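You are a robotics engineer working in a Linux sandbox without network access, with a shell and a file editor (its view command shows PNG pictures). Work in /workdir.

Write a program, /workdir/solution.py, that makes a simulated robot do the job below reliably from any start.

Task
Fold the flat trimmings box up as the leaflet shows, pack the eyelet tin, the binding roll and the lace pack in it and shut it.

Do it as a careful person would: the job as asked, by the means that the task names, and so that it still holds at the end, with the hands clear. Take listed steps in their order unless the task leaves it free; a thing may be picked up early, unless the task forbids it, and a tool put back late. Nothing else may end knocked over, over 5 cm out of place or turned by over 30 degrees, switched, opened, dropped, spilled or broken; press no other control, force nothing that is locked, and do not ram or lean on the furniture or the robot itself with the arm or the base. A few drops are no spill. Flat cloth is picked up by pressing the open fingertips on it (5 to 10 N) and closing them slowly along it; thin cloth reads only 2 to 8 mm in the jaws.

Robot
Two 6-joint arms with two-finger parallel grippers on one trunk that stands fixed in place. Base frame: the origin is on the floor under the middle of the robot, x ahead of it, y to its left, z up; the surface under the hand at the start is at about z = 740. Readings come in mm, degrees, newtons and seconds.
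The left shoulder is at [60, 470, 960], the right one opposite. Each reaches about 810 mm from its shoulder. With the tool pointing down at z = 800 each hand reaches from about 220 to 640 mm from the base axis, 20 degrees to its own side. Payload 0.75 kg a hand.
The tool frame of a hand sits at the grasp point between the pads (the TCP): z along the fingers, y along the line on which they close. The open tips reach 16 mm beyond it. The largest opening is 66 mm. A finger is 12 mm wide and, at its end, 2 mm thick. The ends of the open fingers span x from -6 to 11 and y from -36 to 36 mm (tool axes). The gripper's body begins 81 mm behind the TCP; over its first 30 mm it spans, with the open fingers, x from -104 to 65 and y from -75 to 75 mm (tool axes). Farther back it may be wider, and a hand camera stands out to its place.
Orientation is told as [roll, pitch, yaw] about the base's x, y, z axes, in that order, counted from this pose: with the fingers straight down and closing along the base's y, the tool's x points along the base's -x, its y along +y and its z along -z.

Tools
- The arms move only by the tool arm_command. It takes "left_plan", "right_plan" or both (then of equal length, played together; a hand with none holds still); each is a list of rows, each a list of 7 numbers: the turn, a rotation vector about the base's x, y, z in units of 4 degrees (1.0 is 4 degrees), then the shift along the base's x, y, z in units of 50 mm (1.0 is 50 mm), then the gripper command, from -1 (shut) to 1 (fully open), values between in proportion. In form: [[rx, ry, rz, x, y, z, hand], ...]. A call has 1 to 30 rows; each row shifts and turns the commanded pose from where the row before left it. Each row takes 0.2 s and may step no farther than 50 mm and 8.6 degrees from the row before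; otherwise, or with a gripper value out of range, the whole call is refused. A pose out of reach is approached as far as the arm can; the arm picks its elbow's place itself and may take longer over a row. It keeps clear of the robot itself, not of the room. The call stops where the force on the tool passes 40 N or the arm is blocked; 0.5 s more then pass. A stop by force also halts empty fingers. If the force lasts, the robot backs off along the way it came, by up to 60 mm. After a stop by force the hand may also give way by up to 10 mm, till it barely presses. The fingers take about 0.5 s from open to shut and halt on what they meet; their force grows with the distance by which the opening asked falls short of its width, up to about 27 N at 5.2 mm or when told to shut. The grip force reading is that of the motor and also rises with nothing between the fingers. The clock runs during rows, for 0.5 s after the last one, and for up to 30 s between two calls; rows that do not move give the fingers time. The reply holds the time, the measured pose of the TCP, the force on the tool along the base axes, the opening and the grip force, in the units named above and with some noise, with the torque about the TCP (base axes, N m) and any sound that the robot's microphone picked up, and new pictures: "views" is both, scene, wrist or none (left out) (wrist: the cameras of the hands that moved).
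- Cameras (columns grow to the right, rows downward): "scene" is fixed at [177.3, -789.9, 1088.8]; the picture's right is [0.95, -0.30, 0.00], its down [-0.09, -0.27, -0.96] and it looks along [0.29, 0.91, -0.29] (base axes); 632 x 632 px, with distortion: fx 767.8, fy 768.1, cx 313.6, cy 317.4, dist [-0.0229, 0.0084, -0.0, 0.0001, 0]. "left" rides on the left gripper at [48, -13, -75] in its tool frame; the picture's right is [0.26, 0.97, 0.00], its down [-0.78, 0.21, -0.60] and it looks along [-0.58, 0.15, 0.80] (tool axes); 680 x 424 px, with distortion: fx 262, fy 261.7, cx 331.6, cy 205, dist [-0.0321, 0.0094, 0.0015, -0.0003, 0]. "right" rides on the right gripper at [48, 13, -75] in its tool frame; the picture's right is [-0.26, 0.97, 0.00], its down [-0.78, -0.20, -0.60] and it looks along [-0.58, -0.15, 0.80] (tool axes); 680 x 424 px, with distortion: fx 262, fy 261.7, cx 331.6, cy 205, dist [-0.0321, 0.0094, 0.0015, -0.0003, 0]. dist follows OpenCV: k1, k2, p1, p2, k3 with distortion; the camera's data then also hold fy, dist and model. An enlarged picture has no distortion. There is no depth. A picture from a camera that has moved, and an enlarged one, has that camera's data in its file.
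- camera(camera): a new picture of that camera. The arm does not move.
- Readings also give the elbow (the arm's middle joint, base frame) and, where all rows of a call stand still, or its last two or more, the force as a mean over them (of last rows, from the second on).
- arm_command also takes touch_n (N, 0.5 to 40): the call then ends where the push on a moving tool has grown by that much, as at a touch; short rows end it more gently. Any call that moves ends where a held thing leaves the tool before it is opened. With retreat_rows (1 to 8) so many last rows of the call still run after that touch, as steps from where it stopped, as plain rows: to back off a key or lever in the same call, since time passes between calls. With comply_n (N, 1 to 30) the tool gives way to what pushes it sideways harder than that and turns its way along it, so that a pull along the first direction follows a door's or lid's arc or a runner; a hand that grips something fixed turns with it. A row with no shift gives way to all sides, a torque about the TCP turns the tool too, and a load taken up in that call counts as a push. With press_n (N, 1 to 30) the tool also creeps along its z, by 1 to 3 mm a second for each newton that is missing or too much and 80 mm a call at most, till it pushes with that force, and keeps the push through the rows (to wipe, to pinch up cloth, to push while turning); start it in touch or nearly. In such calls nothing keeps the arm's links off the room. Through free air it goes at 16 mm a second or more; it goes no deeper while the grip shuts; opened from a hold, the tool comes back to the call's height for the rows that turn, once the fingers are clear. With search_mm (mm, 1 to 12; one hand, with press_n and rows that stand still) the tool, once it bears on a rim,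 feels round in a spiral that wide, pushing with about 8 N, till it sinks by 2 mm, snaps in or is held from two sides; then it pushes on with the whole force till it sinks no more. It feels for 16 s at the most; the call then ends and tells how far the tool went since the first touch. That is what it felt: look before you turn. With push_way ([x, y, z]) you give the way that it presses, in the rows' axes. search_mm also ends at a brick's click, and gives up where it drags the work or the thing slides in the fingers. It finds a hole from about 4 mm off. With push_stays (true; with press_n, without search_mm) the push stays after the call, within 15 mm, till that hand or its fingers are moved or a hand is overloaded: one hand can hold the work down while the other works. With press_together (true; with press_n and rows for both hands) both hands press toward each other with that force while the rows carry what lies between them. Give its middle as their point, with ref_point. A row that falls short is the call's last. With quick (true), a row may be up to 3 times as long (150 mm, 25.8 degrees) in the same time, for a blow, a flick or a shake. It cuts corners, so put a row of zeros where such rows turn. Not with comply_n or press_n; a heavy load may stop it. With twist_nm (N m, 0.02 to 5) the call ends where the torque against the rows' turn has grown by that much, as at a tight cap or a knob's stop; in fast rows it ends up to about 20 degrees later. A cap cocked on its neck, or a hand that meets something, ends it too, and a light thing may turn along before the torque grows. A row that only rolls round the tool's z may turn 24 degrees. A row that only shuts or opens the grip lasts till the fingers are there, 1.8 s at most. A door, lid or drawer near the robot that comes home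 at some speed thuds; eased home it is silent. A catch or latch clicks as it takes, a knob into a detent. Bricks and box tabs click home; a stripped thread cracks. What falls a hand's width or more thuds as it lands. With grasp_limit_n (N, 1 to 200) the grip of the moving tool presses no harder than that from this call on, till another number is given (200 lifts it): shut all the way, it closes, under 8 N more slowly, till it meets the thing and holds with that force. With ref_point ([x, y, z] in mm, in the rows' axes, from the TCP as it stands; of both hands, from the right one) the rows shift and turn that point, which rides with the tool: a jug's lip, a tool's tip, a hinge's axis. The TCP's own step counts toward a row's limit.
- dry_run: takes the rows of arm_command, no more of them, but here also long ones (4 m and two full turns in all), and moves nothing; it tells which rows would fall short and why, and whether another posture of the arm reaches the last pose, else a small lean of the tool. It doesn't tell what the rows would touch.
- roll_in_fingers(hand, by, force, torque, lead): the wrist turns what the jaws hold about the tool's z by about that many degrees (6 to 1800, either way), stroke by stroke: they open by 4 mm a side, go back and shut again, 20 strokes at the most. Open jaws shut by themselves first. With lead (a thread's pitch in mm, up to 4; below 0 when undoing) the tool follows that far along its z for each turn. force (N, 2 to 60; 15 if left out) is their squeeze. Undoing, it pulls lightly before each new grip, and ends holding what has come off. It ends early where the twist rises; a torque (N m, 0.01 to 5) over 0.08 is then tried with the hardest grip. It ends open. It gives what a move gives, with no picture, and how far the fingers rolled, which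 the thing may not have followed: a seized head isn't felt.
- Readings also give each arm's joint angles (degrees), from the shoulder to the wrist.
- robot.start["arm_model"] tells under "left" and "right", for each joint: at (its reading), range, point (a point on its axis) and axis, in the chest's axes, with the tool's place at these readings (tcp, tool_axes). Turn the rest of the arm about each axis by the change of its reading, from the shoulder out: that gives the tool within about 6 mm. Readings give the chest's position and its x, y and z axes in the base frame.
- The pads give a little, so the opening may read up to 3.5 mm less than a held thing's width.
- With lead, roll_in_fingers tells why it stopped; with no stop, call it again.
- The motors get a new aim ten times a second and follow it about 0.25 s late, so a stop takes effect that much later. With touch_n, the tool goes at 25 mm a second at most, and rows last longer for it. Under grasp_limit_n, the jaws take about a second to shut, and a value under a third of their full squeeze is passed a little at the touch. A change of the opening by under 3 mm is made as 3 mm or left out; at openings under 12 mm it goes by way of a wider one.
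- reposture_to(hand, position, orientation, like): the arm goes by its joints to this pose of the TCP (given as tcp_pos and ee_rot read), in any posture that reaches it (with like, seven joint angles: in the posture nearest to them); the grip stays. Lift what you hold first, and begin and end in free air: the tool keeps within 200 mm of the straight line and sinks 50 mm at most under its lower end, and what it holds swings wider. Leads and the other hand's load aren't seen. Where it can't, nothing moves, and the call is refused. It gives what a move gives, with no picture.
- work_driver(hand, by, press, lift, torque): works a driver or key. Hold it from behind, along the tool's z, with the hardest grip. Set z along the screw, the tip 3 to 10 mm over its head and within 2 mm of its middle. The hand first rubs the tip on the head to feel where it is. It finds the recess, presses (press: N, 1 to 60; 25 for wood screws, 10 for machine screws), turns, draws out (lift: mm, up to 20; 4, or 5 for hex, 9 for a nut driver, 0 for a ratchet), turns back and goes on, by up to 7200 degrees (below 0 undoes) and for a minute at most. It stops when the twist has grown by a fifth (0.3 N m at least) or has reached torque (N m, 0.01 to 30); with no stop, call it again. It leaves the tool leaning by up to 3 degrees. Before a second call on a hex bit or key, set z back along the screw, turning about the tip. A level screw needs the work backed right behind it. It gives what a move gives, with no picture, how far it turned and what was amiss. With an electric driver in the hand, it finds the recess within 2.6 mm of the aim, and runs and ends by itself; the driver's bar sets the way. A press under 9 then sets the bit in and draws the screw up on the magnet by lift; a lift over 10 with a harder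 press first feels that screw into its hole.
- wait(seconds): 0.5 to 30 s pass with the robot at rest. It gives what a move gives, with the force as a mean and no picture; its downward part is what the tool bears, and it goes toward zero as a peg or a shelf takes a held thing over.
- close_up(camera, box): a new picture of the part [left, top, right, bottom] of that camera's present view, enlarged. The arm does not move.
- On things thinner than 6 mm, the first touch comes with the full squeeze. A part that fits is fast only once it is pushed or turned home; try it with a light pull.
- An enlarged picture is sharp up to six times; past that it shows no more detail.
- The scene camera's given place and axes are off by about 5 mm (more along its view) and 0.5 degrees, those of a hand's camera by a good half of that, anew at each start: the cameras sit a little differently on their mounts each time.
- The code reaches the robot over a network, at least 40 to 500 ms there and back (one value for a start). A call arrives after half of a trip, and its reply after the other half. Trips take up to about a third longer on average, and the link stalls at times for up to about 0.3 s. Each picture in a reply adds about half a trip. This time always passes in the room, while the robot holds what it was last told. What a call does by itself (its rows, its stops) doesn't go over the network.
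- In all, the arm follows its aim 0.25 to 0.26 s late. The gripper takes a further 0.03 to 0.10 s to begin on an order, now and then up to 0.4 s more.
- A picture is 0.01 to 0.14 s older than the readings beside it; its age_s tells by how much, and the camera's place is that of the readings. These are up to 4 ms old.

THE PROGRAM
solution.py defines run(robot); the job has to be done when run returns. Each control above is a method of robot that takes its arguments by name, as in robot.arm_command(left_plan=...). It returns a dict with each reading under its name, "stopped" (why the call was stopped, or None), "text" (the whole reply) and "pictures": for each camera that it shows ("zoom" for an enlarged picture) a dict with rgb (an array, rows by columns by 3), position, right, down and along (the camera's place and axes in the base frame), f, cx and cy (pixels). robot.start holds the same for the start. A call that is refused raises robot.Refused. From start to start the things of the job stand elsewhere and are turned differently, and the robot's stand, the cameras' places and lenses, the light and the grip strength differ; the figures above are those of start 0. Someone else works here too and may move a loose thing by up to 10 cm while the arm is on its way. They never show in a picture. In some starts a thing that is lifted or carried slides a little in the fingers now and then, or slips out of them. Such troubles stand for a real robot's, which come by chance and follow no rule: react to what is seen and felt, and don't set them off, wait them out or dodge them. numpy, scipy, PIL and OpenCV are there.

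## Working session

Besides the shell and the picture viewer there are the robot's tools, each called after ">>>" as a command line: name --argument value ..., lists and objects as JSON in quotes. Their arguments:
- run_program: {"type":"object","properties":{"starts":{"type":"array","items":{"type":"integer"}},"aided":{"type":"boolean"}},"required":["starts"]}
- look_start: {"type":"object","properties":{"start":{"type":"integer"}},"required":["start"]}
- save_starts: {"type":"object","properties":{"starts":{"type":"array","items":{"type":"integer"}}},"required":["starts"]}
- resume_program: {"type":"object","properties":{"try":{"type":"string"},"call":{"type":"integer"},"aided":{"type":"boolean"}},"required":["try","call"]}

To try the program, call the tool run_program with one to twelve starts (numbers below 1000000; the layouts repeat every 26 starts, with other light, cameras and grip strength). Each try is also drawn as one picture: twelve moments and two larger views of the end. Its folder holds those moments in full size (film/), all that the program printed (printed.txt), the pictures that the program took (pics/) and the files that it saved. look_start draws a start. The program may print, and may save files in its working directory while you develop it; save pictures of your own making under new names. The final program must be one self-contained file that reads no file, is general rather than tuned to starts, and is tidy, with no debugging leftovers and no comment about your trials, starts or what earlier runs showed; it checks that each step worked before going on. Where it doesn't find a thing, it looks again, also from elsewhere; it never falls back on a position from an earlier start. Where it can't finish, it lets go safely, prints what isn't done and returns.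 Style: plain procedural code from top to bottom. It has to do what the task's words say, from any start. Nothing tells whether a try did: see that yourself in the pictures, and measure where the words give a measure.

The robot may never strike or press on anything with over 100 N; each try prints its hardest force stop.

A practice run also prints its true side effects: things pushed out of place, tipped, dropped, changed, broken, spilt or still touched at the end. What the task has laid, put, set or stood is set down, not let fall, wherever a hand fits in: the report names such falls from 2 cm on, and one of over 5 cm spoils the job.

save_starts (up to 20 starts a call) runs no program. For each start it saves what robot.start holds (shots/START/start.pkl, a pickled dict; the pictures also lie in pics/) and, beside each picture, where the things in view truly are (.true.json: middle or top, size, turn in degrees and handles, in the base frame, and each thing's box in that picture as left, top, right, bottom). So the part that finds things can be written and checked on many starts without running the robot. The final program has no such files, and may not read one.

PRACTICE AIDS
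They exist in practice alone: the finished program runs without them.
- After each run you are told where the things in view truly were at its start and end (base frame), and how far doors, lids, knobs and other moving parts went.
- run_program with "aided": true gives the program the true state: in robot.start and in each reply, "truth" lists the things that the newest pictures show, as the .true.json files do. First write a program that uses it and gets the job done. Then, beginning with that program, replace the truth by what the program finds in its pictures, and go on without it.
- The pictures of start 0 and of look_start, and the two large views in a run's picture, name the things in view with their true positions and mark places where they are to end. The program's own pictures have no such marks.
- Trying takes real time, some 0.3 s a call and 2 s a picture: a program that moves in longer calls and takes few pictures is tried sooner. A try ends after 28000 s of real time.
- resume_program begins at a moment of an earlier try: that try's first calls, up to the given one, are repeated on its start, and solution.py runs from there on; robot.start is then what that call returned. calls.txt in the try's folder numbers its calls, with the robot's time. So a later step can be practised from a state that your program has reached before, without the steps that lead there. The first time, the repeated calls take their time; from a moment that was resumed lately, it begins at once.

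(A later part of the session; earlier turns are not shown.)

>>> run_program --starts '[0,1,2,3,4,7,8,9,10,12,13,14]' --aided true

```text
start 0: the program ran to its end; ended at 1697 s after 760 calls; force stops 0; side effects: none; picture: runs/094_start0/film.png
truly, at the start (base frame, mm): flat trimmings box middle [456.0, 21.0, 741.0], turned 35.0 degrees; eyelet tin middle [456.0, 381.0, 748.0], turned -119.0 degrees; flat trimmings box inside top [455.0, 23.0, 743.0], turned 35.0 degrees; binding roll middle [567.0, 344.0, 748.0], turned -175.0 degrees; lace pack middle [427.0, -292.0, 748.0], turned 143.0 degrees; flat trimmings box right lid wing middle [439.0, 227.0, 741.0], turned to 0.0 degrees (shut 90.0, open 0.0); flat trimmings box lid flap middle [310.0, 233.0, 741.0], turned to 0.0 degrees (shut 90.0, open 0.0); flat trimmings box lid middle [356.0, 166.0, 741.0], turned to -0.0 degrees (shut 90.0, open 0.0); flat trimmings box left side middle [363.0, -43.0, 741.0], turned to 0.0 degrees (shut 90.0, open 0.0); flat trimmings box left front ear middle [416.0, -119.0, 741.0], turned to -0.0 degrees (shut 90.0, open 0.0); flat trimmings box left back ear middle [312.0, 31.0, 741.0], turned to 0.0 degrees (shut 90.0, open 0.0); flat trimmings box right back ear middle [498.0, 160.0, 741.0], turned to 0.0 degrees (shut 90.0, open 0.0); flat trimmings box back wall middle [404.0, 96.0, 741.0], turned to -0.0 degrees (shut 90.0, open 0.0); flat trimmings box front wall middle [507.0, -53.0, 741.0], turned to -0.0 degrees (shut 90.0, open 0.0); flat trimmings box left lid wing middle [269.0, 110.0, 741.0], turned to 0.0 degrees (shut 90.0, open 0.0); flat trimmings box wall top middle [522.0, -74.0, 741.0], turned to -0.0 degrees (shut 90.0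, open 0.0)
truly, at the end (base frame, mm): flat trimmings box middle [418.0, -26.0, 741.0], turned 31.0 degrees; flat trimmings box inside top [417.0, -24.0, 743.0], turned 31.0 degrees; binding roll middle [372.0, -22.0, 751.0], turned -176.0 degrees; flat trimmings box left front ear middle [397.0, -115.0, 763.0], turned to 89.5 degrees (shut 90.0, open 0.0); flat trimmings box wall top middle [452.0, -82.0, 785.0], turned to 86.3 degrees (shut 90.0, open 0.0); flat trimmings box back wall middle [381.0, 34.0, 763.0], turned to 87.3 degrees (shut 90.0, open 0.0); flat trimmings box front wall middle [454.0, -85.0, 763.0], turned to 89.3 degrees (shut 90.0, open 0.0); flat trimmings box inner wall middle [450.0, -79.0, 764.0], turned to 92.7 degrees (shut 90.0, open 0.0); flat trimmings box lid flap middle [448.0, -75.0, 762.0], turned to 84.4 degrees (shut 90.0, open 0.0); flat trimmings box left side middle [339.0, -73.0, 763.0], turned to 89.6 degrees (shut 90.0, open 0.0); flat trimmings box left lid wing middle [343.0, -65.0, 766.0], turned to 98.8 degrees (shut 90.0, open 0.0); flat trimmings box lid middle [414.0, -20.0, 782.0], turned to 95.2 degrees (shut 90.0, open 0.0); flat trimmings box right side middle [496.0, 22.0, 763.0], turned to 89.6 degrees (shut 90.0, open 0.0); leaflet middle [724.0, 20.0, 873.0], turned -85.0 degrees
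truly, parts that move: flat trimmings box right lid wing turns from 90 (shut) to 0 (open) degrees: 0 at the start, 0 to 166.9 on the way, 97.1 at the end; flat trimmings box lid flap turns from 90 (shut) to 0 (open) degrees: 0 at the start, 0 to 110.4 on the way, 84.4 at the end; flat trimmings box lid turns from 90 (shut) to 0 (open) degrees: -0 at the start, -0.2 to 95.2 on the way, 95.2 at the end; flat trimmings box left side turns from 90 (shut) to 0 (open) degrees: 0 at the start, 0 to 145.1 on the way, 89.6 at the end; flat trimmings box left front ear turns from 90 (shut) to 0 (open) degrees: -0 at the start, -25.2 to 149.2 on the way, 89.5 at the end; flat trimmings box left back ear turns from 90 (shut) to 0 (open) degrees: 0 at the start, -25.2 to 149.7 on the way, 89.6 at the end; flat trimmings box right back ear turns from 90 (shut) to 0 (open) degrees: 0 at the start, -10.8 to 146.1 on the way, 89.6 at the end; flat trimmings box back wall turns from 90 (shut) to 0 (open) degrees: -0 at the start, -0.4 to 90.6 on the way, 87.3 at the end
The box is folded, packed and shut.

start 1: the program ran to its end; ended at 1577 s after 876 calls; force stops 4, the hardest at 40 N; side effects: none; picture: runs/094_start1/film.png
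truly, at the start (base frame, mm): flat trimmings box middle [468.0, 48.0, 741.0], turned -175.0 degrees; eyelet tin middle [398.0, 343.0, 748.0], turned -143.0 degrees; flat trimmings box inside top [468.0, 47.0, 743.0], turned -175.0 degrees; binding roll middle [467.0, 263.0, 748.0], turned -171.0 degrees; lace pack middle [529.0, -277.0, 748.0], turned 28.0 degrees; flat trimmings box right back ear middle [363.0, -50.0, 741.0], turned to 0.0 degrees (shut 90.0, open 0.0); flat trimmings box right side middle [355.0, 39.0, 741.0], turned to 0.0 degrees (shut 90.0, open 0.0); flat trimmings box right lid wing middle [380.0, -138.0, 741.0], turned to 0.0 degrees (shut 90.0, open 0.0); flat trimmings box back wall middle [476.0, -42.0, 741.0], turned to -0.0 degrees (shut 90.0, open 0.0); flat trimmings box inner wall middle [457.0, 188.0, 741.0], turned to 0.0 degrees (shut 90.0, open 0.0); flat trimmings box lid middle [482.0, -127.0, 741.0], turned to -0.0 degrees (shut 90.0, open 0.0); flat trimmings box wall top middle [459.0, 164.0, 741.0], turned to -0.0 degrees (shut 90.0, open 0.0); flat trimmings box right front ear middle [348.0, 132.0, 741.0], turned to -0.0 degrees (shut 90.0, open 0.0); flat trimmings box front wall middle [461.0, 139.0, 741.0], turned to -0.0 degrees (shut 90.0, open 0.0); flat trimmings box lid flap middle [489.0, -208.0, 741.0], turned to 0.0 degrees (shut 90.0, open 0.0); flat trimmings box left back ear middle [588.0, -32.0, 741.0], turned to 0.0 degrees (shut 90.0, open 0.0)
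truly, at the end (base frame, mm): flat trimmings box middle [452.0, 55.0, 741.0], turned 155.0 degrees; eyelet tin middle [488.0, 55.0, 751.0], turned -139.0 degrees; flat trimmings box inside top [451.0, 53.0, 743.0], turned 155.0 degrees; binding roll middle [427.0, 90.0, 751.0], turned -165.0 degrees; lace pack middle [445.0, 26.0, 751.0], turned -19.0 degrees; flat trimmings box lid flap middle [431.0, 9.0, 912.0], turned to 26.9 degrees (shut 90.0, open 0.0); flat trimmings box lid middle [419.0, -16.0, 837.0], turned to 52.9 degrees (shut 90.0, open 0.0); flat trimmings box left lid wing middle [506.0, -39.0, 836.0], turned to 85.0 degrees (shut 90.0, open 0.0); flat trimmings box wall top middle [480.0, 115.0, 785.0], turned to 87.2 degrees (shut 90.0, open 0.0); flat trimmings box right lid wing middle [345.0, 36.0, 836.0], turned to 83.5 degrees (shut 90.0, open 0.0); flat trimmings box front wall middle [481.0, 118.0, 763.0], turned to 89.3 degrees (shut 90.0, open 0.0); flat trimmings box inner wall middle [478.0, 111.0, 764.0], turned to 91.8 degrees (shut 90.0, open 0.0); flat trimmings box left back ear middle [485.0, -35.0, 763.0], turned to 86.0 degrees (shut 90.0, open 0.0); flat trimmings box back wall middle [417.0, -20.0, 759.0], turned to 52.2 degrees (shut 90.0, open 0.0); flat trimmings box right side middle [369.0, 94.0, 763.0], turned to 89.0 degrees (shut 90.0, open 0.0); flat trimmings box left front ear middle [539.0, 87.0, 763.0], turned to 89.5 degrees (shut 90.0, open 0.0)
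truly, parts that move: flat trimmings box right back ear turns from 90 (shut) to 0 (open) degrees: 0 at the start, -17.2 to 142.5 on the way, 86.1 at the end; flat trimmings box right side turns from 90 (shut) to 0 (open) degrees: 0 at the start, 0 to 142.2 on the way, 89 at the end; flat trimmings box right lid wing turns from 90 (shut) to 0 (open) degrees: 0 at the start, 0 to 158 on the way, 83.5 at the end; flat trimmings box back wall turns from 90 (shut) to 0 (open) degrees: -0 at the start, -0.6 to 90.7 on the way, 52.2 at the end; flat trimmings box inner wall turns from 90 (shut) to 0 (open) degrees: 0 at the start, -0.3 to 109.9 on the way, 91.8 at the end; flat trimmings box lid turns from 90 (shut) to 0 (open) degrees: -0 at the start, -0.3 to 88.3 on the way, 52.9 at the end; flat trimmings box wall top turns from 90 (shut) to 0 (open) degrees: -0 at the start, -0 to 98.5 on the way, 87.2 at the end; flat trimmings box right front ear turns from 90 (shut) to 0 (open) degrees: -0 at the start, -17.2 to 150.1 on the way, 89.5 at the end
shut the lid: stopped in row 2 (right hand): the force on the tool passed its limit at 40 N (the readings are from after the stop); the commanded pose is now the measured one
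shut the lid: stopped in row 2 (right hand): the force on the tool passed its limit at 40 N (the readings are from after the stop); the commanded pose is now the measured one
shut the lid: stopped in row 2 (right hand): the force on the tool passed its limit at 40 N (the readings are from after the stop); the commanded pose is now the measured one
shut the lid: stopped in row 1 (right hand): the force on the tool passed its limit at 40 N (the readings are from after the stop); the commanded pose is now the measured one
Stopped: could not shut the lid. Not done: shutting.

start 2: the program ran to its end; ended at 1585 s after 781 calls; force stops 4, the hardest at 40 N; side effects: none; picture: runs/094_start2/film.png
truly, at the start (base frame, mm): flat trimmings box middle [368.0, 9.0, 741.0], turned 159.0 degrees; eyelet tin middle [617.0, 252.0, 748.0], turned -89.0 degrees; flat trimmings box inside top [368.0, 7.0, 743.0], turned 159.0 degrees; binding roll middle [412.0, 291.0, 748.0], turned 39.0 degrees; lace pack middle [406.0, -317.0, 748.0], turned -149.0 degrees; flat trimmings box back wall middle [336.0, -76.0, 741.0], turned to -0.0 degrees (shut 90.0, open 0.0); flat trimmings box lid middle [305.0, -156.0, 741.0], turned to -0.0 degrees (shut 90.0, open 0.0); flat trimmings box left back ear middle [441.0, -116.0, 741.0], turned to 0.0 degrees (shut 90.0, open 0.0); flat trimmings box right back ear middle [230.0, -35.0, 741.0], turned to 0.0 degrees (shut 90.0, open 0.0); flat trimmings box left lid wing middle [400.0, -196.0, 741.0], turned to 0.0 degrees (shut 90.0, open 0.0); flat trimmings box right lid wing middle [208.0, -121.0, 741.0], turned to 0.0 degrees (shut 90.0, open 0.0); flat trimmings box lid flap middle [275.0, -231.0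, 741.0], turned to 0.0 degrees (shut 90.0, open 0.0); flat trimmings box left side middle [474.0, -32.0, 741.0], turned to 0.0 degrees (shut 90.0, open 0.0); flat trimmings box right side middle [263.0, 49.0, 741.0], turned to 0.0 degrees (shut 90.0, open 0.0); flat trimmings box front wall middle [401.0, 93.0, 741.0], turned to -0.0 degrees (shut 90.0, open 0.0); flat trimmings box right front ear middle [296.0, 136.0, 741.0], turned to -0.0 degrees (shut 90.0, open 0.0)
truly, at the end (base frame, mm): flat trimmings box middle [461.0, 56.0, 741.0], turned 161.0 degrees; eyelet tin middle [497.0, 56.0, 751.0], turned -109.0 degrees; flat trimmings box inside top [461.0, 55.0, 743.0], turned 161.0 degrees; binding roll middle [434.0, 88.0, 751.0], turned 48.0 degrees; lace pack middle [448.0, 27.0, 751.0], turned 153.0 degrees; flat trimmings box lid flap middle [444.0, 9.0, 912.0], turned to 21.6 degrees (shut 90.0, open 0.0); flat trimmings box lid middle [435.0, -17.0, 837.0], turned to 53.4 degrees (shut 90.0, open 0.0); flat trimmings box left lid wing middle [523.0, -31.0, 836.0], turned to 87.2 degrees (shut 90.0, open 0.0); flat trimmings box wall top middle [483.0, 119.0, 785.0], turned to 86.8 degrees (shut 90.0, open 0.0); flat trimmings box right lid wing middle [358.0, 27.0, 836.0], turned to 87.3 degrees (shut 90.0, open 0.0); flat trimmings box front wall middle [484.0, 122.0, 763.0], turned to 89.3 degrees (shut 90.0, open 0.0); flat trimmings box inner wall middle [482.0, 115.0, 764.0], turned to 92.2 degrees (shut 90.0, open 0.0); flat trimmings box back wall middle [434.0, -21.0, 759.0], turned to 52.3 degrees (shut 90.0, open 0.0); flat trimmings box left back ear middle [502.0, -29.0, 763.0], turned to 87.3 degrees (shut 90.0, open 0.0); flat trimmings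 box right side middle [375.0, 87.0, 763.0], turned to 90.6 degrees (shut 90.0, open 0.0); flat trimmings box right back ear middle [376.0, 16.0, 763.0], turned to 87.4 degrees (shut 90.0, open 0.0)
truly, parts that move: flat trimmings box back wall turns from 90 (shut) to 0 (open) degrees: -0 at the start, -0.4 to 90.7 on the way, 52.3 at the end; flat trimmings box lid turns from 90 (shut) to 0 (open) degrees: -0 at the start, -0.6 to 88.9 on the way, 53.4 at the end; flat trimmings box left back ear turns from 90 (shut) to 0 (open) degrees: 0 at the start, -10.3 to 146 on the way, 87.3 at the end; flat trimmings box right back ear turns from 90 (shut) to 0 (open) degrees: 0 at the start, -23.3 to 147.9 on the way, 87.4 at the end; flat trimmings box left lid wing turns from 90 (shut) to 0 (open) degrees: 0 at the start, 0 to 163 on the way, 87.2 at the end; flat trimmings box right lid wing turns from 90 (shut) to 0 (open) degrees: 0 at the start, 0 to 165.8 on the way, 87.3 at the end; flat trimmings box lid flap turns from 90 (shut) to 0 (open) degrees: 0 at the start, -0.6 to 113.9 on the way, 21.6 at the end; flat trimmings box left side turns from 90 (shut) to 0 (open) degrees: 0 at the start, 0 to 139.3 on the way, 90.6 at the end
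shut the lid: stopped in row 1 (right hand): the force on the tool passed its limit at 40 N (the readings are from after the stop); the commanded pose is now the measured one
shut the lid: stopped in row 2 (right hand): the force on the tool passed its limit at 40 N (the readings are from after the stop); the commanded pose is now the measured one
shut the lid: stopped in row 2 (right hand): the force on the tool passed its limit at 40 N (the readings are from after the stop); the commanded pose is now the measured one
shut the lid: stopped in row 2 (right hand): the force on the tool passed its limit at 40 N (the readings are from after the stop); the commanded pose is now the measured one
Stopped: could not shut the lid. Not done: shutting.

start 3: the program ran to its end; ended at 1499 s after 697 calls; force stops 0; side effects: none; picture: runs/094_start3/film.png
truly, at the start (base frame, mm): flat trimmings box middle [426.0, -73.0, 741.0], turned 7.0 degrees; eyelet tin middle [518.0, 302.0, 748.0], turned -46.0 degrees; flat trimmings box inside top [426.0, -71.0, 743.0], turned 7.0 degrees; binding roll middle [367.0, 329.0, 748.0], turned -154.0 degrees; lace pack middle [424.0, -354.0, 748.0], turned -29.0 degrees; flat trimmings box left front ear middle [325.0, -178.0, 741.0], turned to -0.0 degrees (shut 90.0, open 0.0); flat trimmings box left side middle [314.0, -86.0, 741.0], turned to 0.0 degrees (shut 90.0, open 0.0); flat trimmings box left lid wing middle [303.0, 93.0, 741.0], turned to 0.0 degrees (shut 90.0, open 0.0); flat trimmings box front wall middle [437.0, -163.0, 741.0], turned to -0.0 degrees (shut 90.0, open 0.0); flat trimmings box lid flap middle [396.0, 183.0, 741.0], turned to 0.0 degrees (shut 90.0, open 0.0); flat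 trimmings box lid middle [405.0, 102.0, 741.0], turned to 0.0 degrees (shut 90.0, open 0.0); flat trimmings box wall top middle [440.0, -188.0, 741.0], turned to -0.0 degrees (shut 90.0, open 0.0); flat trimmings box inner wall middle [443.0, -212.0, 741.0], turned to 0.0 degrees (shut 90.0, open 0.0); flat trimmings box left back ear middle [304.0, 3.0, 741.0], turned to 0.0 degrees (shut 90.0, open 0.0); flat trimmings box back wall middle [416.0, 17.0, 741.0], turned to -0.0 degrees (shut 90.0, open 0.0); flat trimmings box right lid wing middle [507.0, 117.0, 741.0], turned to 0.0 degrees (shut 90.0, open 0.0)
truly, at the end (base frame, mm): flat trimmings box middle [419.0, -25.0, 741.0], turned 30.0 degrees; flat trimmings box inside top [418.0, -23.0, 743.0], turned 30.0 degrees; binding roll middle [374.0, -16.0, 751.0], turned -124.0 degrees; flat trimmings box right back ear middle [445.0, 66.0, 763.0], turned to 89.6 degrees (shut 90.0, open 0.0); flat trimmings box wall top middle [451.0, -82.0, 785.0], turned to 84.0 degrees (shut 90.0, open 0.0); flat trimmings box back wall middle [384.0, 36.0, 763.0], turned to 87.3 degrees (shut 90.0, open 0.0); flat trimmings box front wall middle [453.0, -85.0, 763.0], turned to 89.3 degrees (shut 90.0, open 0.0); flat trimmings box inner wall middle [450.0, -79.0, 764.0], turned to 94.9 degrees (shut 90.0, open 0.0); flat trimmings box lid flap middle [447.0, -75.0, 763.0], turned to 84.9 degrees (shut 90.0, open 0.0); flat trimmings box lid middle [415.0, -19.0, 782.0], turned to 94.7 degrees (shut 90.0, open 0.0); flat trimmings box right lid wing middle [490.0, 21.0, 766.0], turned to 98.7 degrees (shut 90.0, open 0.0); flat trimmings box left side middle [339.0, -70.0, 763.0], turned to 89.5 degrees (shut 90.0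, open 0.0); flat trimmings box left lid wing middle [342.0, -63.0, 766.0], turned to 95.6 degrees (shut 90.0, open 0.0); flat trimmings box right side middle [499.0, 20.0, 763.0], turned to 89.5 degrees (shut 90.0, open 0.0); flat trimmings box left back ear middle [328.0, -1.0, 763.0], turned to 89.6 degrees (shut 90.0, open 0.0); leaflet middle [728.0, 85.0, 873.0], turned -80.0 degrees
truly, parts that move: flat trimmings box left front ear turns from 90 (shut) to 0 (open) degrees: -0 at the start, -23.2 to 151.8 on the way, 89.5 at the end; flat trimmings box left side turns from 90 (shut) to 0 (open) degrees: 0 at the start, 0 to 144.4 on the way, 89.5 at the end; flat trimmings box left lid wing turns from 90 (shut) to 0 (open) degrees: 0 at the start, 0 to 164.1 on the way, 95.6 at the end; flat trimmings box front wall turns from 90 (shut) to 0 (open) degrees: -0 at the start, -0.1 to 90.8 on the way, 89.3 at the end; flat trimmings box lid flap turns from 90 (shut) to 0 (open) degrees: 0 at the start, 0 to 116.3 on the way, 84.9 at the end; flat trimmings box lid turns from 90 (shut) to 0 (open) degrees: 0 at the start, -0.5 to 94.7 on the way, 94.7 at the end; flat trimmings box wall top turns from 90 (shut) to 0 (open) degrees: -0 at the start, -0 to 98.6 on the way, 84 at the end; flat trimmings box inner wall turns from 90 (shut) to 0 (open) degrees: 0 at the start, -0.1 to 109.5 on the way, 94.9 at the end
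The box is folded, packed and shut.

start 4: the program ran to its end; ended at 1170 s after 643 calls; force stops 0; side effects: none; picture: runs/094_start4/film.png
truly, at the start (base frame, mm): flat trimmings box middle [416.0, 110.0, 741.0], turned -150.0 degrees; eyelet tin middle [353.0, 347.0, 748.0], turned -18.0 degrees; flat trimmings box inside top [417.0, 109.0, 743.0], turned -150.0 degrees; binding roll middle [553.0, 292.0, 748.0], turned -115.0 degrees; lace pack middle [410.0, -364.0, 748.0], turned -176.0 degrees; flat trimmings box inner wall middle [347.0, 232.0, 741.0], turned to 0.0 degrees (shut 90.0, open 0.0); flat trimmings box wall top middle [359.0, 211.0, 741.0], turned to -0.0 degrees (shut 90.0, open 0.0); flat trimmings box right back ear middle [363.0, -24.0, 741.0], turned to 0.0 degrees (shut 90.0, open 0.0); flat trimmings box front wall middle [371.0, 189.0, 741.0], turned to -0.0 degrees (shut 90.0, open 0.0); flat trimmings box right side middle [318.0, 54.0, 741.0], turned to 0.0 degrees (shut 90.0, open 0.0); flat trimmings box right front ear middle [272.0, 135.0, 741.0], turned to -0.0 degrees (shut 90.0, open 0.0); flat trimmings box left front ear middle [468.0, 247.0, 741.0], turned to -0.0 degrees (shut 90.0, open 0.0); flat trimmings box right lid wing middle [415.0, -96.0, 741.0], turned to 0.0 degrees (shut 90.0, open 0.0); flat trimmings box back wall middle [461.0, 31.0, 741.0], turned to -0.0 degrees (shut 90.0, open 0.0); flat trimmings box left side middle [515.0, 166.0, 741.0], turned to 0.0 degrees (shut 90.0, open 0.0); flat trimmings box lid middle [504.0, -43.0, 741.0], turned to 0.0 degrees (shut 90.0, open 0.0)
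truly, at the end (base frame, mm): flat trimmings box middle [401.0, 22.0, 741.0], turned 153.0 degrees; eyelet tin middle [353.0, 347.0, 748.0], turned -18.0 degrees; flat trimmings box inside top [400.0, 20.0, 743.0], turned 153.0 degrees; binding roll middle [553.0, 292.0, 748.0], turned -115.0 degrees; lace pack middle [410.0, -364.0, 748.0], turned -176.0 degrees; flat trimmings box right front ear middle [371.0, 113.0, 767.0], turned to 86.5 degrees (shut 90.0, open 0.0); flat trimmings box inner wall middle [452.0, 122.0, 774.0], turned to 85.3 degrees (shut 90.0, open 0.0); flat trimmings box right side middle [317.0, 65.0, 763.0], turned to 81.8 degrees (shut 90.0, open 0.0); flat trimmings box wall top middle [453.0, 124.0, 752.0], turned to 4.9 degrees (shut 90.0, open 0.0); flat trimmings box front wall middle [442.0, 102.0, 746.0], turned to 12.8 degrees (shut 90.0, open 0.0); flat trimmings box lid flap middle [283.0, -207.0, 742.0], turned to 0.2 degrees (shut 90.0, open 0.0); flat trimmings box left lid wing middle [410.0, -184.0, 742.0], turned to 0.2 degrees (shut 90.0, open 0.0); flat trimmings box right back ear middle [306.0, -7.0, 766.0], turned to 81.9 degrees (shut 90.0, open 0.0); flat trimmings box left front ear middle [493.0, 51.0, 767.0], turned to 84.7 degrees (shut 90.0, open 0.0); flat trimmings box lid middle [320.0, -135.0, 742.0], turned to -0.1 degrees (shut 90.0, open 0.0); flat trimmings box left back ear middle [433.0, -71.0, 767.0], turned to 84.0 degrees (shut 90.0, open 0.0)
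truly, parts that move: flat trimmings box inner wall turns from 90 (shut) to 0 (open) degrees: 0 at the start, -0.4 to 154.6 on the way, 85.3 at the end; flat trimmings box wall top turns from 90 (shut) to 0 (open) degrees: -0 at the start, -0 to 17.2 on the way, 4.9 at the end; flat trimmings box right back ear turns from 90 (shut) to 0 (open) degrees: 0 at the start, -19.4 to 144.2 on the way, 81.9 at the end; flat trimmings box front wall turns from 90 (shut) to 0 (open) degrees: -0 at the start, -0.2 to 90.8 on the way, 12.8 at the end; flat trimmings box right side turns from 90 (shut) to 0 (open) degrees: 0 at the start, 0 to 143.1 on the way, 81.8 at the end; flat trimmings box right front ear turns from 90 (shut) to 0 (open) degrees: -0 at the start, -19.4 to 150.9 on the way, 86.5 at the end; flat trimmings box left front ear turns from 90 (shut) to 0 (open) degrees: -0 at the start, -11 to 146.8 on the way, 84.7 at the end; flat trimmings box right lid wing turns from 90 (shut) to 0 (open) degrees: 0 at the start, 0 to 0.2 on the way, 0.2 at the end
Stopped: could not lock the front wall. Not done: the front wall, the lid's flaps, the back wall, packing, shutting.

start 7: the program ran to its end; ended at 1415 s after 759 calls; force stops 5, the hardest at 47 N; side effects: none; picture: runs/094_start7/film.png
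truly, at the start (base frame, mm): flat trimmings box middle [485.0, -57.0, 741.0], turned 17.0 degrees; eyelet tin middle [415.0, 290.0, 748.0], turned -12.0 degrees; flat trimmings box inside top [485.0, -55.0, 743.0], turned 17.0 degrees; binding roll middle [636.0, 310.0, 748.0], turned -97.0 degrees; lace pack middle [358.0, -322.0, 748.0], turned 177.0 degrees; flat trimmings box left front ear middle [405.0, -179.0, 741.0], turned to -0.0 degrees (shut 90.0, open 0.0); flat trimmings box left side middle [377.0, -90.0, 741.0], turned to 0.0 degrees (shut 90.0, open 0.0); flat trimmings box front wall middle [512.0, -143.0, 741.0], turned to -0.0 degrees (shut 90.0, open 0.0); flat trimmings box wall top middle [520.0, -167.0, 741.0], turned to -0.0 degrees (shut 90.0, open 0.0); flat trimmings box inner wall middle [527.0, -190.0, 741.0], turned to 0.0 degrees (shut 90.0, open 0.0); flat trimmings box left back ear middle [351.0, -4.0, 741.0], turned to 0.0 degrees (shut 90.0, open 0.0); flat trimmings box lid flap middle [409.0, 189.0, 741.0], turned to 0.0 degrees (shut 90.0, open 0.0); flat trimmings box back wall middle [458.0, 30.0, 741.0], turned to -0.0 degrees (shut 90.0, open 0.0); flat trimmings box lid middle [433.0, 112.0, 741.0], turned to 0.0 degrees (shut 90.0, open 0.0); flat trimmings box left lid wing middle [334.0, 84.0, 741.0], turned to 0.0 degrees (shut 90.0, open 0.0); flat trimmings box right front ear middle [621.0, -112.0, 741.0], turned to -0.0 degrees (shut 90.0, open 0.0)
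truly, at the end (base frame, mm): flat trimmings box middle [406.0, -26.0, 741.0], turned 27.0 degrees; eyelet tin middle [431.0, 15.0, 751.0], turned -12.0 degrees; flat trimmings box inside top [406.0, -24.0, 743.0], turned 27.0 degrees; binding roll middle [372.0, -21.0, 751.0], turned -115.0 degrees; lace pack middle [421.0, -47.0, 751.0], turned 29.0 degrees; flat trimmings box lid flap middle [310.0, 164.0, 851.0], turned to 58.8 degrees (shut 90.0, open 0.0); flat trimmings box right lid wing middle [413.0, 149.0, 814.0], turned to 97.5 degrees (shut 90.0, open 0.0); flat trimmings box lid middle [334.0, 116.0, 799.0], turned to -0.3 degrees (shut 90.0, open 0.0); flat trimmings box wall top middle [436.0, -85.0, 785.0], turned to 86.1 degrees (shut 90.0, open 0.0); flat trimmings box left front ear middle [379.0, -114.0, 763.0], turned to 89.5 degrees (shut 90.0, open 0.0); flat trimmings box left side middle [325.0, -68.0, 763.0], turned to 88.9 degrees (shut 90.0, open 0.0); flat trimmings box front wall middle [438.0, -88.0, 763.0], turned to 89.3 degrees (shut 90.0, open 0.0); flat trimmings box inner wall middle [435.0, -81.0, 764.0], turned to 92.9 degrees (shut 90.0, open 0.0); flat trimmings box left lid wing middle [262.0, 72.0, 814.0], turned to 99.2 degrees (shut 90.0, open 0.0); flat trimmings box left back ear middle [315.0, 4.0, 763.0], turned to 83.1 degrees (shut 90.0, open 0.0); flat trimmings box right back ear middle [436.0, 66.0, 763.0], turned to 83.9 degrees (shut 90.0, open 0.0)
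truly, parts that move: flat trimmings box left front ear turns from 90 (shut) to 0 (open) degrees: -0 at the start, -21.7 to 152.2 on the way, 89.5 at the end; flat trimmings box left side turns from 90 (shut) to 0 (open) degrees: 0 at the start, 0 to 143.8 on the way, 88.9 at the end; flat trimmings box front wall turns from 90 (shut) to 0 (open) degrees: -0 at the start, -0.2 to 90.9 on the way, 89.3 at the end; flat trimmings box wall top turns from 90 (shut) to 0 (open) degrees: -0 at the start, -0 to 98.2 on the way, 86.1 at the end; flat trimmings box inner wall turns from 90 (shut) to 0 (open) degrees: 0 at the start, -0.6 to 109.5 on the way, 92.9 at the end; flat trimmings box left back ear turns from 90 (shut) to 0 (open) degrees: 0 at the start, -21.7 to 149.1 on the way, 83.1 at the end; flat trimmings box lid flap turns from 90 (shut) to 0 (open) degrees: 0 at the start, 0 to 120.1 on the way, 58.8 at the end; flat trimmings box back wall turns from 90 (shut) to 0 (open) degrees: -0 at the start, -0.3 to 90.6 on the way, 32.9 at the end
shut the lid: stopped in row 15 (left hand): the force on the tool passed its limit at 40 N (the readings are from after the stop); the commanded pose is now the measured one
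shut the lid: stopped in row 15 (left hand): the force on the tool passed its limit at 41 N (the readings are from after the stop); the commanded pose is now the measured one
shut the lid: stopped in row 15 (left hand): the force on the tool passed its limit at 46 N (the readings are from after the stop); the commanded pose is now the measured one
shut the lid: stopped in row 15 (left hand): the force on the tool passed its limit at 47 N (the readings are from after the stop); the commanded pose is now the measured one
shut the lid: stopped in row 15 (left hand): the force on the tool passed its limit at 44 N (the readings are from after the stop); the commanded pose is now the measured one
Stopped: could not shut the lid. Not done: shutting.

start 8: the program ran to its end; ended at 1569 s after 866 calls; force stops 1, the hardest at 40 N; side effects: none; picture: runs/094_start8/film.png
truly, at the start (base frame, mm): flat trimmings box middle [448.0, 152.0, 741.0], turned -176.0 degrees; eyelet tin middle [513.0, 417.0, 748.0], turned 45.0 degrees; flat trimmings box inside top [448.0, 151.0, 743.0], turned -176.0 degrees; binding roll middle [417.0, 370.0, 748.0], turned 169.0 degrees; lace pack middle [659.0, -201.0, 748.0], turned 55.0 degrees; flat trimmings box inner wall middle [438.0, 292.0, 741.0], turned to 0.0 degrees (shut 90.0, open 0.0); flat trimmings box wall top middle [440.0, 268.0, 741.0], turned to -0.0 degrees (shut 90.0, open 0.0); flat trimmings box front wall middle [441.0, 243.0, 741.0], turned to -0.0 degrees (shut 90.0, open 0.0); flat trimmings box left front ear middle [554.0, 253.0, 741.0], turned to -0.0 degrees (shut 90.0, open 0.0); flat trimmings box right front ear middle [329.0, 237.0, 741.0], turned to -0.0 degrees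 (shut 90.0, open 0.0); flat trimmings box right back ear middle [342.0, 55.0, 741.0], turned to 0.0 degrees (shut 90.0, open 0.0); flat trimmings box right lid wing middle [358.0, -33.0, 741.0], turned to 0.0 degrees (shut 90.0, open 0.0); flat trimmings box left side middle [561.0, 160.0, 741.0], turned to 0.0 degrees (shut 90.0, open 0.0); flat trimmings box right side middle [335.0, 144.0, 741.0], turned to 0.0 degrees (shut 90.0, open 0.0); flat trimmings box back wall middle [454.0, 62.0, 741.0], turned to -0.0 degrees (shut 90.0, open 0.0); flat trimmings box lid middle [460.0, -23.0, 741.0], turned to -0.0 degrees (shut 90.0, open 0.0)
truly, at the end (base frame, mm): flat trimmings box middle [442.0, 33.0, 741.0], turned 152.0 degrees; eyelet tin middle [475.0, 26.0, 751.0], turned 47.0 degrees; flat trimmings box inside top [441.0, 32.0, 743.0], turned 152.0 degrees; binding roll middle [419.0, 69.0, 751.0], turned 170.0 degrees; lace pack middle [428.0, 1.0, 751.0], turned -27.0 degrees; flat trimmings box right front ear middle [415.0, 122.0, 763.0], turned to 89.5 degrees (shut 90.0, open 0.0); flat trimmings box wall top middle [472.0, 92.0, 784.0], turned to 91.2 degrees (shut 90.0, open 0.0); flat trimmings box left back ear middle [470.0, -56.0, 763.0], turned to 89.4 degrees (shut 90.0, open 0.0); flat trimmings box back wall middle [409.0, -29.0, 763.0], turned to 87.3 degrees (shut 90.0, open 0.0); flat trimmings box front wall middle [474.0, 95.0, 763.0], turned to 89.3 degrees (shut 90.0, open 0.0); flat trimmings box inner wall middle [471.0, 88.0, 763.0], turned to 87.9 degrees (shut 90.0, open 0.0); flat trimmings box right side middle [360.0, 76.0, 763.0], turned to 89.7 degrees (shut 90.0, open 0.0); flat trimmings box right lid wing middle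 [364.0, 69.0, 765.0], turned to 97.0 degrees (shut 90.0, open 0.0); flat trimmings box lid middle [438.0, 27.0, 781.0], turned to 95.5 degrees (shut 90.0, open 0.0); flat trimmings box left lid wing middle [515.0, -11.0, 765.0], turned to 94.8 degrees (shut 90.0, open 0.0); flat trimmings box right back ear middle [351.0, 6.0, 763.0], turned to 89.4 degrees (shut 90.0, open 0.0)
truly, parts that move: flat trimmings box inner wall turns from 90 (shut) to 0 (open) degrees: 0 at the start, -0.7 to 108.7 on the way, 87.9 at the end; flat trimmings box wall top turns from 90 (shut) to 0 (open) degrees: -0 at the start, -0 to 98.6 on the way, 91.2 at the end; flat trimmings box front wall turns from 90 (shut) to 0 (open) degrees: -0 at the start, -0.3 to 90.9 on the way, 89.3 at the end; flat trimmings box left front ear turns from 90 (shut) to 0 (open) degrees: -0 at the start, -23.6 to 151.2 on the way, 89.5 at the end; flat trimmings box right front ear turns from 90 (shut) to 0 (open) degrees: -0 at the start, -20.6 to 152.8 on the way, 89.5 at the end; flat trimmings box right back ear turns from 90 (shut) to 0 (open) degrees: 0 at the start, -20.5 to 150.6 on the way, 89.4 at the end; flat trimmings box right lid wing turns from 90 (shut) to 0 (open) degrees: 0 at the start, 0 to 172 on the way, 97 at the end; flat trimmings box left side turns from 90 (shut) to 0 (open) degrees: 0 at the start, 0 to 144.6 on the way, 89.7 at the end
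shut the lid: stopped in row 1 (left hand): the force on the tool passed its limit at 40 N (the readings are from after the stop); the commanded pose is now the measured one
The box is folded, packed and shut.

start 9: the program ran to its end; ended at 1176 s after 583 calls; force stops 0; side effects: none; picture: runs/094_start9/film.png
truly, at the start (base frame, mm): flat trimmings box middle [427.0, 142.0, 741.0], turned 179.0 degrees; eyelet tin middle [509.0, 352.0, 748.0], turned 152.0 degrees; flat trimmings box inside top [427.0, 140.0, 743.0], turned 179.0 degrees; binding roll middle [628.0, 211.0, 748.0], turned 14.0 degrees; lace pack middle [460.0, -325.0, 748.0], turned -2.0 degrees; flat trimmings box right lid wing middle [321.0, -36.0, 741.0], turned to 0.0 degrees (shut 90.0, open 0.0); flat trimmings box inner wall middle [428.0, 282.0, 741.0], turned to 0.0 degrees (shut 90.0, open 0.0); flat trimmings box right front ear middle [315.0, 236.0, 741.0], turned to -0.0 degrees (shut 90.0, open 0.0); flat trimmings box wall top middle [428.0, 257.0, 741.0], turned to -0.0 degrees (shut 90.0, open 0.0); flat trimmings box right back ear middle [313.0, 53.0, 741.0], turned to 0.0 degrees (shut 90.0, open 0.0); flat trimmings box front wall middle [428.0, 233.0, 741.0], turned to -0.0 degrees (shut 90.0, open 0.0); flat trimmings box lid middle [425.0, -34.0, 741.0], turned to 0.0 degrees (shut 90.0, open 0.0); flat trimmings box right side middle [313.0, 143.0, 741.0], turned to 0.0 degrees (shut 90.0, open 0.0); flat trimmings box back wall middle [426.0, 51.0, 741.0], turned to -0.0 degrees (shut 90.0, open 0.0); flat trimmings box lid flap middle [424.0, -116.0, 741.0], turned to 0.0 degrees (shut 90.0, open 0.0); flat trimmings box left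 front ear middle [541.0, 233.0, 741.0], turned to -0.0 degrees (shut 90.0, open 0.0)
truly, at the end (base frame, mm): flat trimmings box middle [392.0, 0.0, 741.0], turned 155.0 degrees; eyelet tin middle [509.0, 352.0, 748.0], turned 152.0 degrees; flat trimmings box inside top [391.0, -1.0, 743.0], turned 155.0 degrees; binding roll middle [424.0, 383.0, 748.0], turned 45.0 degrees; lace pack middle [460.0, -325.0, 748.0], turned -2.0 degrees; flat trimmings box inner wall middle [426.0, 71.0, 793.0], turned to 70.6 degrees (shut 90.0, open 0.0); flat trimmings box wall top middle [433.0, 87.0, 779.0], turned to 27.3 degrees (shut 90.0, open 0.0); flat trimmings box right front ear middle [361.0, 89.0, 765.0], turned to 87.5 degrees (shut 90.0, open 0.0); flat trimmings box front wall middle [427.0, 75.0, 759.0], turned to 52.2 degrees (shut 90.0, open 0.0); flat trimmings box right side middle [308.0, 40.0, 763.0], turned to 84.7 degrees (shut 90.0, open 0.0); flat trimmings box left lid wing middle [409.0, -205.0, 742.0], turned to 0.2 degrees (shut 90.0, open 0.0); flat trimmings box lid flap middle [282.0, -232.0, 742.0], turned to 0.2 degrees (shut 90.0, open 0.0); flat trimmings box lid middle [317.0, -159.0, 741.0], turned to 0.0 degrees (shut 90.0, open 0.0); flat trimmings box left front ear middle [481.0, 32.0, 766.0], turned to 87.3 degrees (shut 90.0, open 0.0); flat trimmings box left back ear middle [426.0, -91.0, 765.0], turned to 83.1 degrees (shut 90.0, open 0.0); flat trimmings box right back ear middle [298.0, -34.0, 765.0], turned to 76.2 degrees (shut 90.0, open 0.0)
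truly, parts that move: flat trimmings box right lid wing turns from 90 (shut) to 0 (open) degrees: 0 at the start, 0 to 0.3 on the way, 0.3 at the end; flat trimmings box inner wall turns from 90 (shut) to 0 (open) degrees: 0 at the start, 0 to 121.1 on the way, 70.6 at the end; flat trimmings box right front ear turns from 90 (shut) to 0 (open) degrees: -0 at the start, -23 to 151.4 on the way, 87.5 at the end; flat trimmings box wall top turns from 90 (shut) to 0 (open) degrees: -0 at the start, -0 to 64 on the way, 27.3 at the end; flat trimmings box right back ear turns from 90 (shut) to 0 (open) degrees: 0 at the start, -23 to 140.3 on the way, 76.2 at the end; flat trimmings box front wall turns from 90 (shut) to 0 (open) degrees: -0 at the start, -0.8 to 91 on the way, 52.2 at the end; flat trimmings box lid turns from 90 (shut) to 0 (open) degrees: 0 at the start, -0.3 to 0.2 on the way, 0 at the end; flat trimmings box right side turns from 90 (shut) to 0 (open) degrees: 0 at the start, 0 to 144.2 on the way, 84.7 at the end
Stopped: could not lock the front wall. Not done: the front wall, the lid's flaps, the back wall, packing, shutting.

start 10: the program ran to its end; ended at 1901 s after 944 calls; force stops 6, the hardest at 42 N; side effects: none; picture: runs/094_start10/film.png
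truly, at the start (base frame, mm): flat trimmings box middle [420.0, 31.0, 741.0], turned -166.0 degrees; eyelet tin middle [458.0, 246.0, 748.0], turned 118.0 degrees; flat trimmings box inside top [420.0, 29.0, 743.0], turned -166.0 degrees; binding roll middle [609.0, 140.0, 748.0], turned -27.0 degrees; lace pack middle [509.0, -344.0, 748.0], turned 142.0 degrees; flat trimmings box right lid wing middle [363.0, -167.0, 741.0], turned to 0.0 degrees (shut 90.0, open 0.0); flat trimmings box lid middle [462.0, -140.0, 741.0], turned to 0.0 degrees (shut 90.0, open 0.0); flat trimmings box right back ear middle [332.0, -83.0, 741.0], turned to 0.0 degrees (shut 90.0, open 0.0); flat trimmings box back wall middle [441.0, -57.0, 741.0], turned to -0.0 degrees (shut 90.0, open 0.0); flat trimmings box lid flap middle [481.0, -219.0, 741.0], turned to 0.0 degrees (shut 90.0, open 0.0); flat trimmings box right side middle [310.0, 4.0, 741.0], turned to 0.0 degrees (shut 90.0, open 0.0); flat trimmings box left lid wing middle [563.0, -118.0, 741.0], turned to 0.0 degrees (shut 90.0, open 0.0); flat trimmings box inner wall middle [386.0, 167.0, 741.0], turned to 0.0 degrees (shut 90.0, open 0.0); flat trimmings box wall top middle [392.0, 143.0, 741.0], turned to -0.0 degrees (shut 90.0, open 0.0); flat trimmings box left back ear middle [551.0, -29.0, 741.0], turned to 0.0 degrees (shut 90.0, open 0.0); flat trimmings box front wall middle [398.0, 119.0, 741.0], turned to -0.0 degrees (shut 90.0, open 0.0)
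truly, at the end (base frame, mm): flat trimmings box middle [458.0, 60.0, 741.0], turned 160.0 degrees; eyelet tin middle [495.0, 59.0, 751.0], turned 131.0 degrees; flat trimmings box inside top [457.0, 58.0, 743.0], turned 160.0 degrees; binding roll middle [430.0, 90.0, 751.0], turned -60.0 degrees; lace pack middle [454.0, 28.0, 751.0], turned -21.0 degrees; flat trimmings box lid flap middle [442.0, 16.0, 911.0], turned to 18.2 degrees (shut 90.0, open 0.0); flat trimmings box lid middle [432.0, -12.0, 837.0], turned to 55.2 degrees (shut 90.0, open 0.0); flat trimmings box left lid wing middle [517.0, -26.0, 834.0], turned to 97.0 degrees (shut 90.0, open 0.0); flat trimmings box wall top middle [480.0, 122.0, 785.0], turned to 87.3 degrees (shut 90.0, open 0.0); flat trimmings box right lid wing middle [357.0, 33.0, 834.0], turned to 97.4 degrees (shut 90.0, open 0.0); flat trimmings box front wall middle [481.0, 125.0, 763.0], turned to 89.3 degrees (shut 90.0, open 0.0); flat trimmings box inner wall middle [479.0, 118.0, 764.0], turned to 91.8 degrees (shut 90.0, open 0.0); flat trimmings box back wall middle [429.0, -18.0, 759.0], turned to 52.5 degrees (shut 90.0, open 0.0); flat trimmings box left back ear middle [497.0, -26.0, 762.0], turned to 88.2 degrees (shut 90.0, open 0.0); flat trimmings box right side middle [372.0, 91.0, 763.0], turned to 91.8 degrees (shut 90.0, open 0.0); flat trimmings box right back ear middle [372.0, 20.0, 762.0], turned to 88.2 degrees (shut 90.0, open 0.0)
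truly, parts that move: flat trimmings box right lid wing turns from 90 (shut) to 0 (open) degrees: 0 at the start, 0 to 167.4 on the way, 97.4 at the end; flat trimmings box lid turns from 90 (shut) to 0 (open) degrees: 0 at the start, -0.2 to 91.4 on the way, 55.2 at the end; flat trimmings box right back ear turns from 90 (shut) to 0 (open) degrees: 0 at the start, -14.9 to 142.8 on the way, 88.2 at the end; flat trimmings box back wall turns from 90 (shut) to 0 (open) degrees: -0 at the start, -0.4 to 90.7 on the way, 52.5 at the end; flat trimmings box lid flap turns from 90 (shut) to 0 (open) degrees: 0 at the start, -1.7 to 114.9 on the way, 18.2 at the end; flat trimmings box right side turns from 90 (shut) to 0 (open) degrees: 0 at the start, 0 to 141.5 on the way, 91.8 at the end; flat trimmings box left lid wing turns from 90 (shut) to 0 (open) degrees: 0 at the start, 0 to 167 on the way, 97 at the end; flat trimmings box inner wall turns from 90 (shut) to 0 (open) degrees: 0 at the start, -0.1 to 108.7 on the way, 91.8 at the end
put the eyelet tin aside: stopped in row 2 (left hand): the force on the tool passed its limit at 42 N (the readings are from after the stop); the commanded pose is now the measured one
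put the eyelet tin aside: stopped in row 2 (left hand): the force on the tool passed its limit at 40 N (the readings are from after the stop); the commanded pose is now the measured one
pack the lace pack: stopped in row 3 (right hand): the held thing left the tool; the commanded pose is now the measured one
shut the lid: stopped in row 1 (right hand): the force on the tool passed its limit at 40 N (the readings are from after the stop); the commanded pose is now the measured one
shut the lid: stopped in row 1 (right hand): the force on the tool passed its limit at 40 N (the readings are from after the stop); the commanded pose is now the measured one
shut the lid: stopped in row 1 (right hand): the force on the tool passed its limit at 40 N (the readings are from after the stop); the commanded pose is now the measured one
shut the lid: stopped in row 1 (right hand): the force on the tool passed its limit at 40 N (the readings are from after the stop); the commanded pose is now the measured one
Stopped: could not shut the lid. Not done: shutting.

start 12: the program ran to its end; ended at 1026 s after 523 calls; force stops 0; side effects: none; picture: runs/094_start12/film.png
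truly, at the start (base frame, mm): flat trimmings box middle [473.0, -41.0, 741.0], turned 16.0 degrees; eyelet tin middle [585.0, 226.0, 748.0], turned 68.0 degrees; flat trimmings box inside top [472.0, -40.0, 743.0], turned 16.0 degrees; binding roll middle [534.0, 325.0, 748.0], turned -151.0 degrees; lace pack middle [640.0, -329.0, 748.0], turned 112.0 degrees; flat trimmings box left front ear middle [389.0, -161.0, 741.0], turned to -0.0 degrees (shut 90.0, open 0.0); flat trimmings box left side middle [364.0, -71.0, 741.0], turned to 0.0 degrees (shut 90.0, open 0.0); flat trimmings box lid flap middle [404.0, 207.0, 741.0], turned to 0.0 degrees (shut 90.0, open 0.0); flat trimmings box left back ear middle [340.0, 16.0, 741.0], turned to 0.0 degrees (shut 90.0, open 0.0); flat trimmings box front wall middle [497.0, -129.0, 741.0], turned to -0.0 degrees (shut 90.0, open 0.0); flat trimmings box lid middle [426.0, 129.0, 741.0], turned to 0.0 degrees (shut 90.0, open 0.0); flat trimmings box wall top middle [504.0, -153.0, 741.0], turned to -0.0 degrees (shut 90.0, open 0.0); flat trimmings box left lid wing middle [326.0, 104.0, 741.0], turned to 0.0 degrees (shut 90.0, open 0.0); flat trimmings box inner wall middle [510.0, -176.0, 741.0], turned to 0.0 degrees (shut 90.0, open 0.0); flat trimmings box right lid wing middle [524.0, 159.0, 741.0], turned to 0.0 degrees (shut 90.0, open 0.0); flat trimmings box back wall middle [448.0, 46.0, 741.0], turned to -0.0 degrees (shut 90.0, open 0.0)
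truly, at the end (base frame, mm): flat trimmings box middle [401.0, -20.0, 741.0], turned 24.0 degrees; eyelet tin middle [585.0, 226.0, 748.0], turned 68.0 degrees; flat trimmings box inside top [400.0, -18.0, 743.0], turned 24.0 degrees; binding roll middle [534.0, 325.0, 748.0], turned -151.0 degrees; lace pack middle [640.0, -329.0, 748.0], turned 112.0 degrees; flat trimmings box inner wall middle [432.0, -90.0, 791.0], turned to 74.8 degrees (shut 90.0, open 0.0); flat trimmings box wall top middle [440.0, -107.0, 779.0], turned to 27.6 degrees (shut 90.0, open 0.0); flat trimmings box left front ear middle [367.0, -109.0, 765.0], turned to 86.2 degrees (shut 90.0, open 0.0); flat trimmings box front wall middle [434.0, -95.0, 759.0], turned to 52.2 degrees (shut 90.0, open 0.0); flat trimmings box left side middle [315.0, -58.0, 763.0], turned to 84.5 degrees (shut 90.0, open 0.0); flat trimmings box lid flap middle [296.0, 215.0, 742.0], turned to 0.2 degrees (shut 90.0, open 0.0); flat trimmings box right lid wing middle [422.0, 186.0, 742.0], turned to 0.1 degrees (shut 90.0, open 0.0); flat trimmings box right front ear middle [489.0, -54.0, 766.0], turned to 86.0 degrees (shut 90.0, open 0.0); flat trimmings box left back ear middle [309.0, 14.0, 765.0], turned to 84.7 degrees (shut 90.0, open 0.0); flat trimmings box lid middle [329.0, 141.0, 742.0], turned to -0.1 degrees (shut 90.0, open 0.0); flat trimmings box right side middle [486.0, 18.0, 763.0], turned to 84.2 degrees (shut 90.0, open 0.0)
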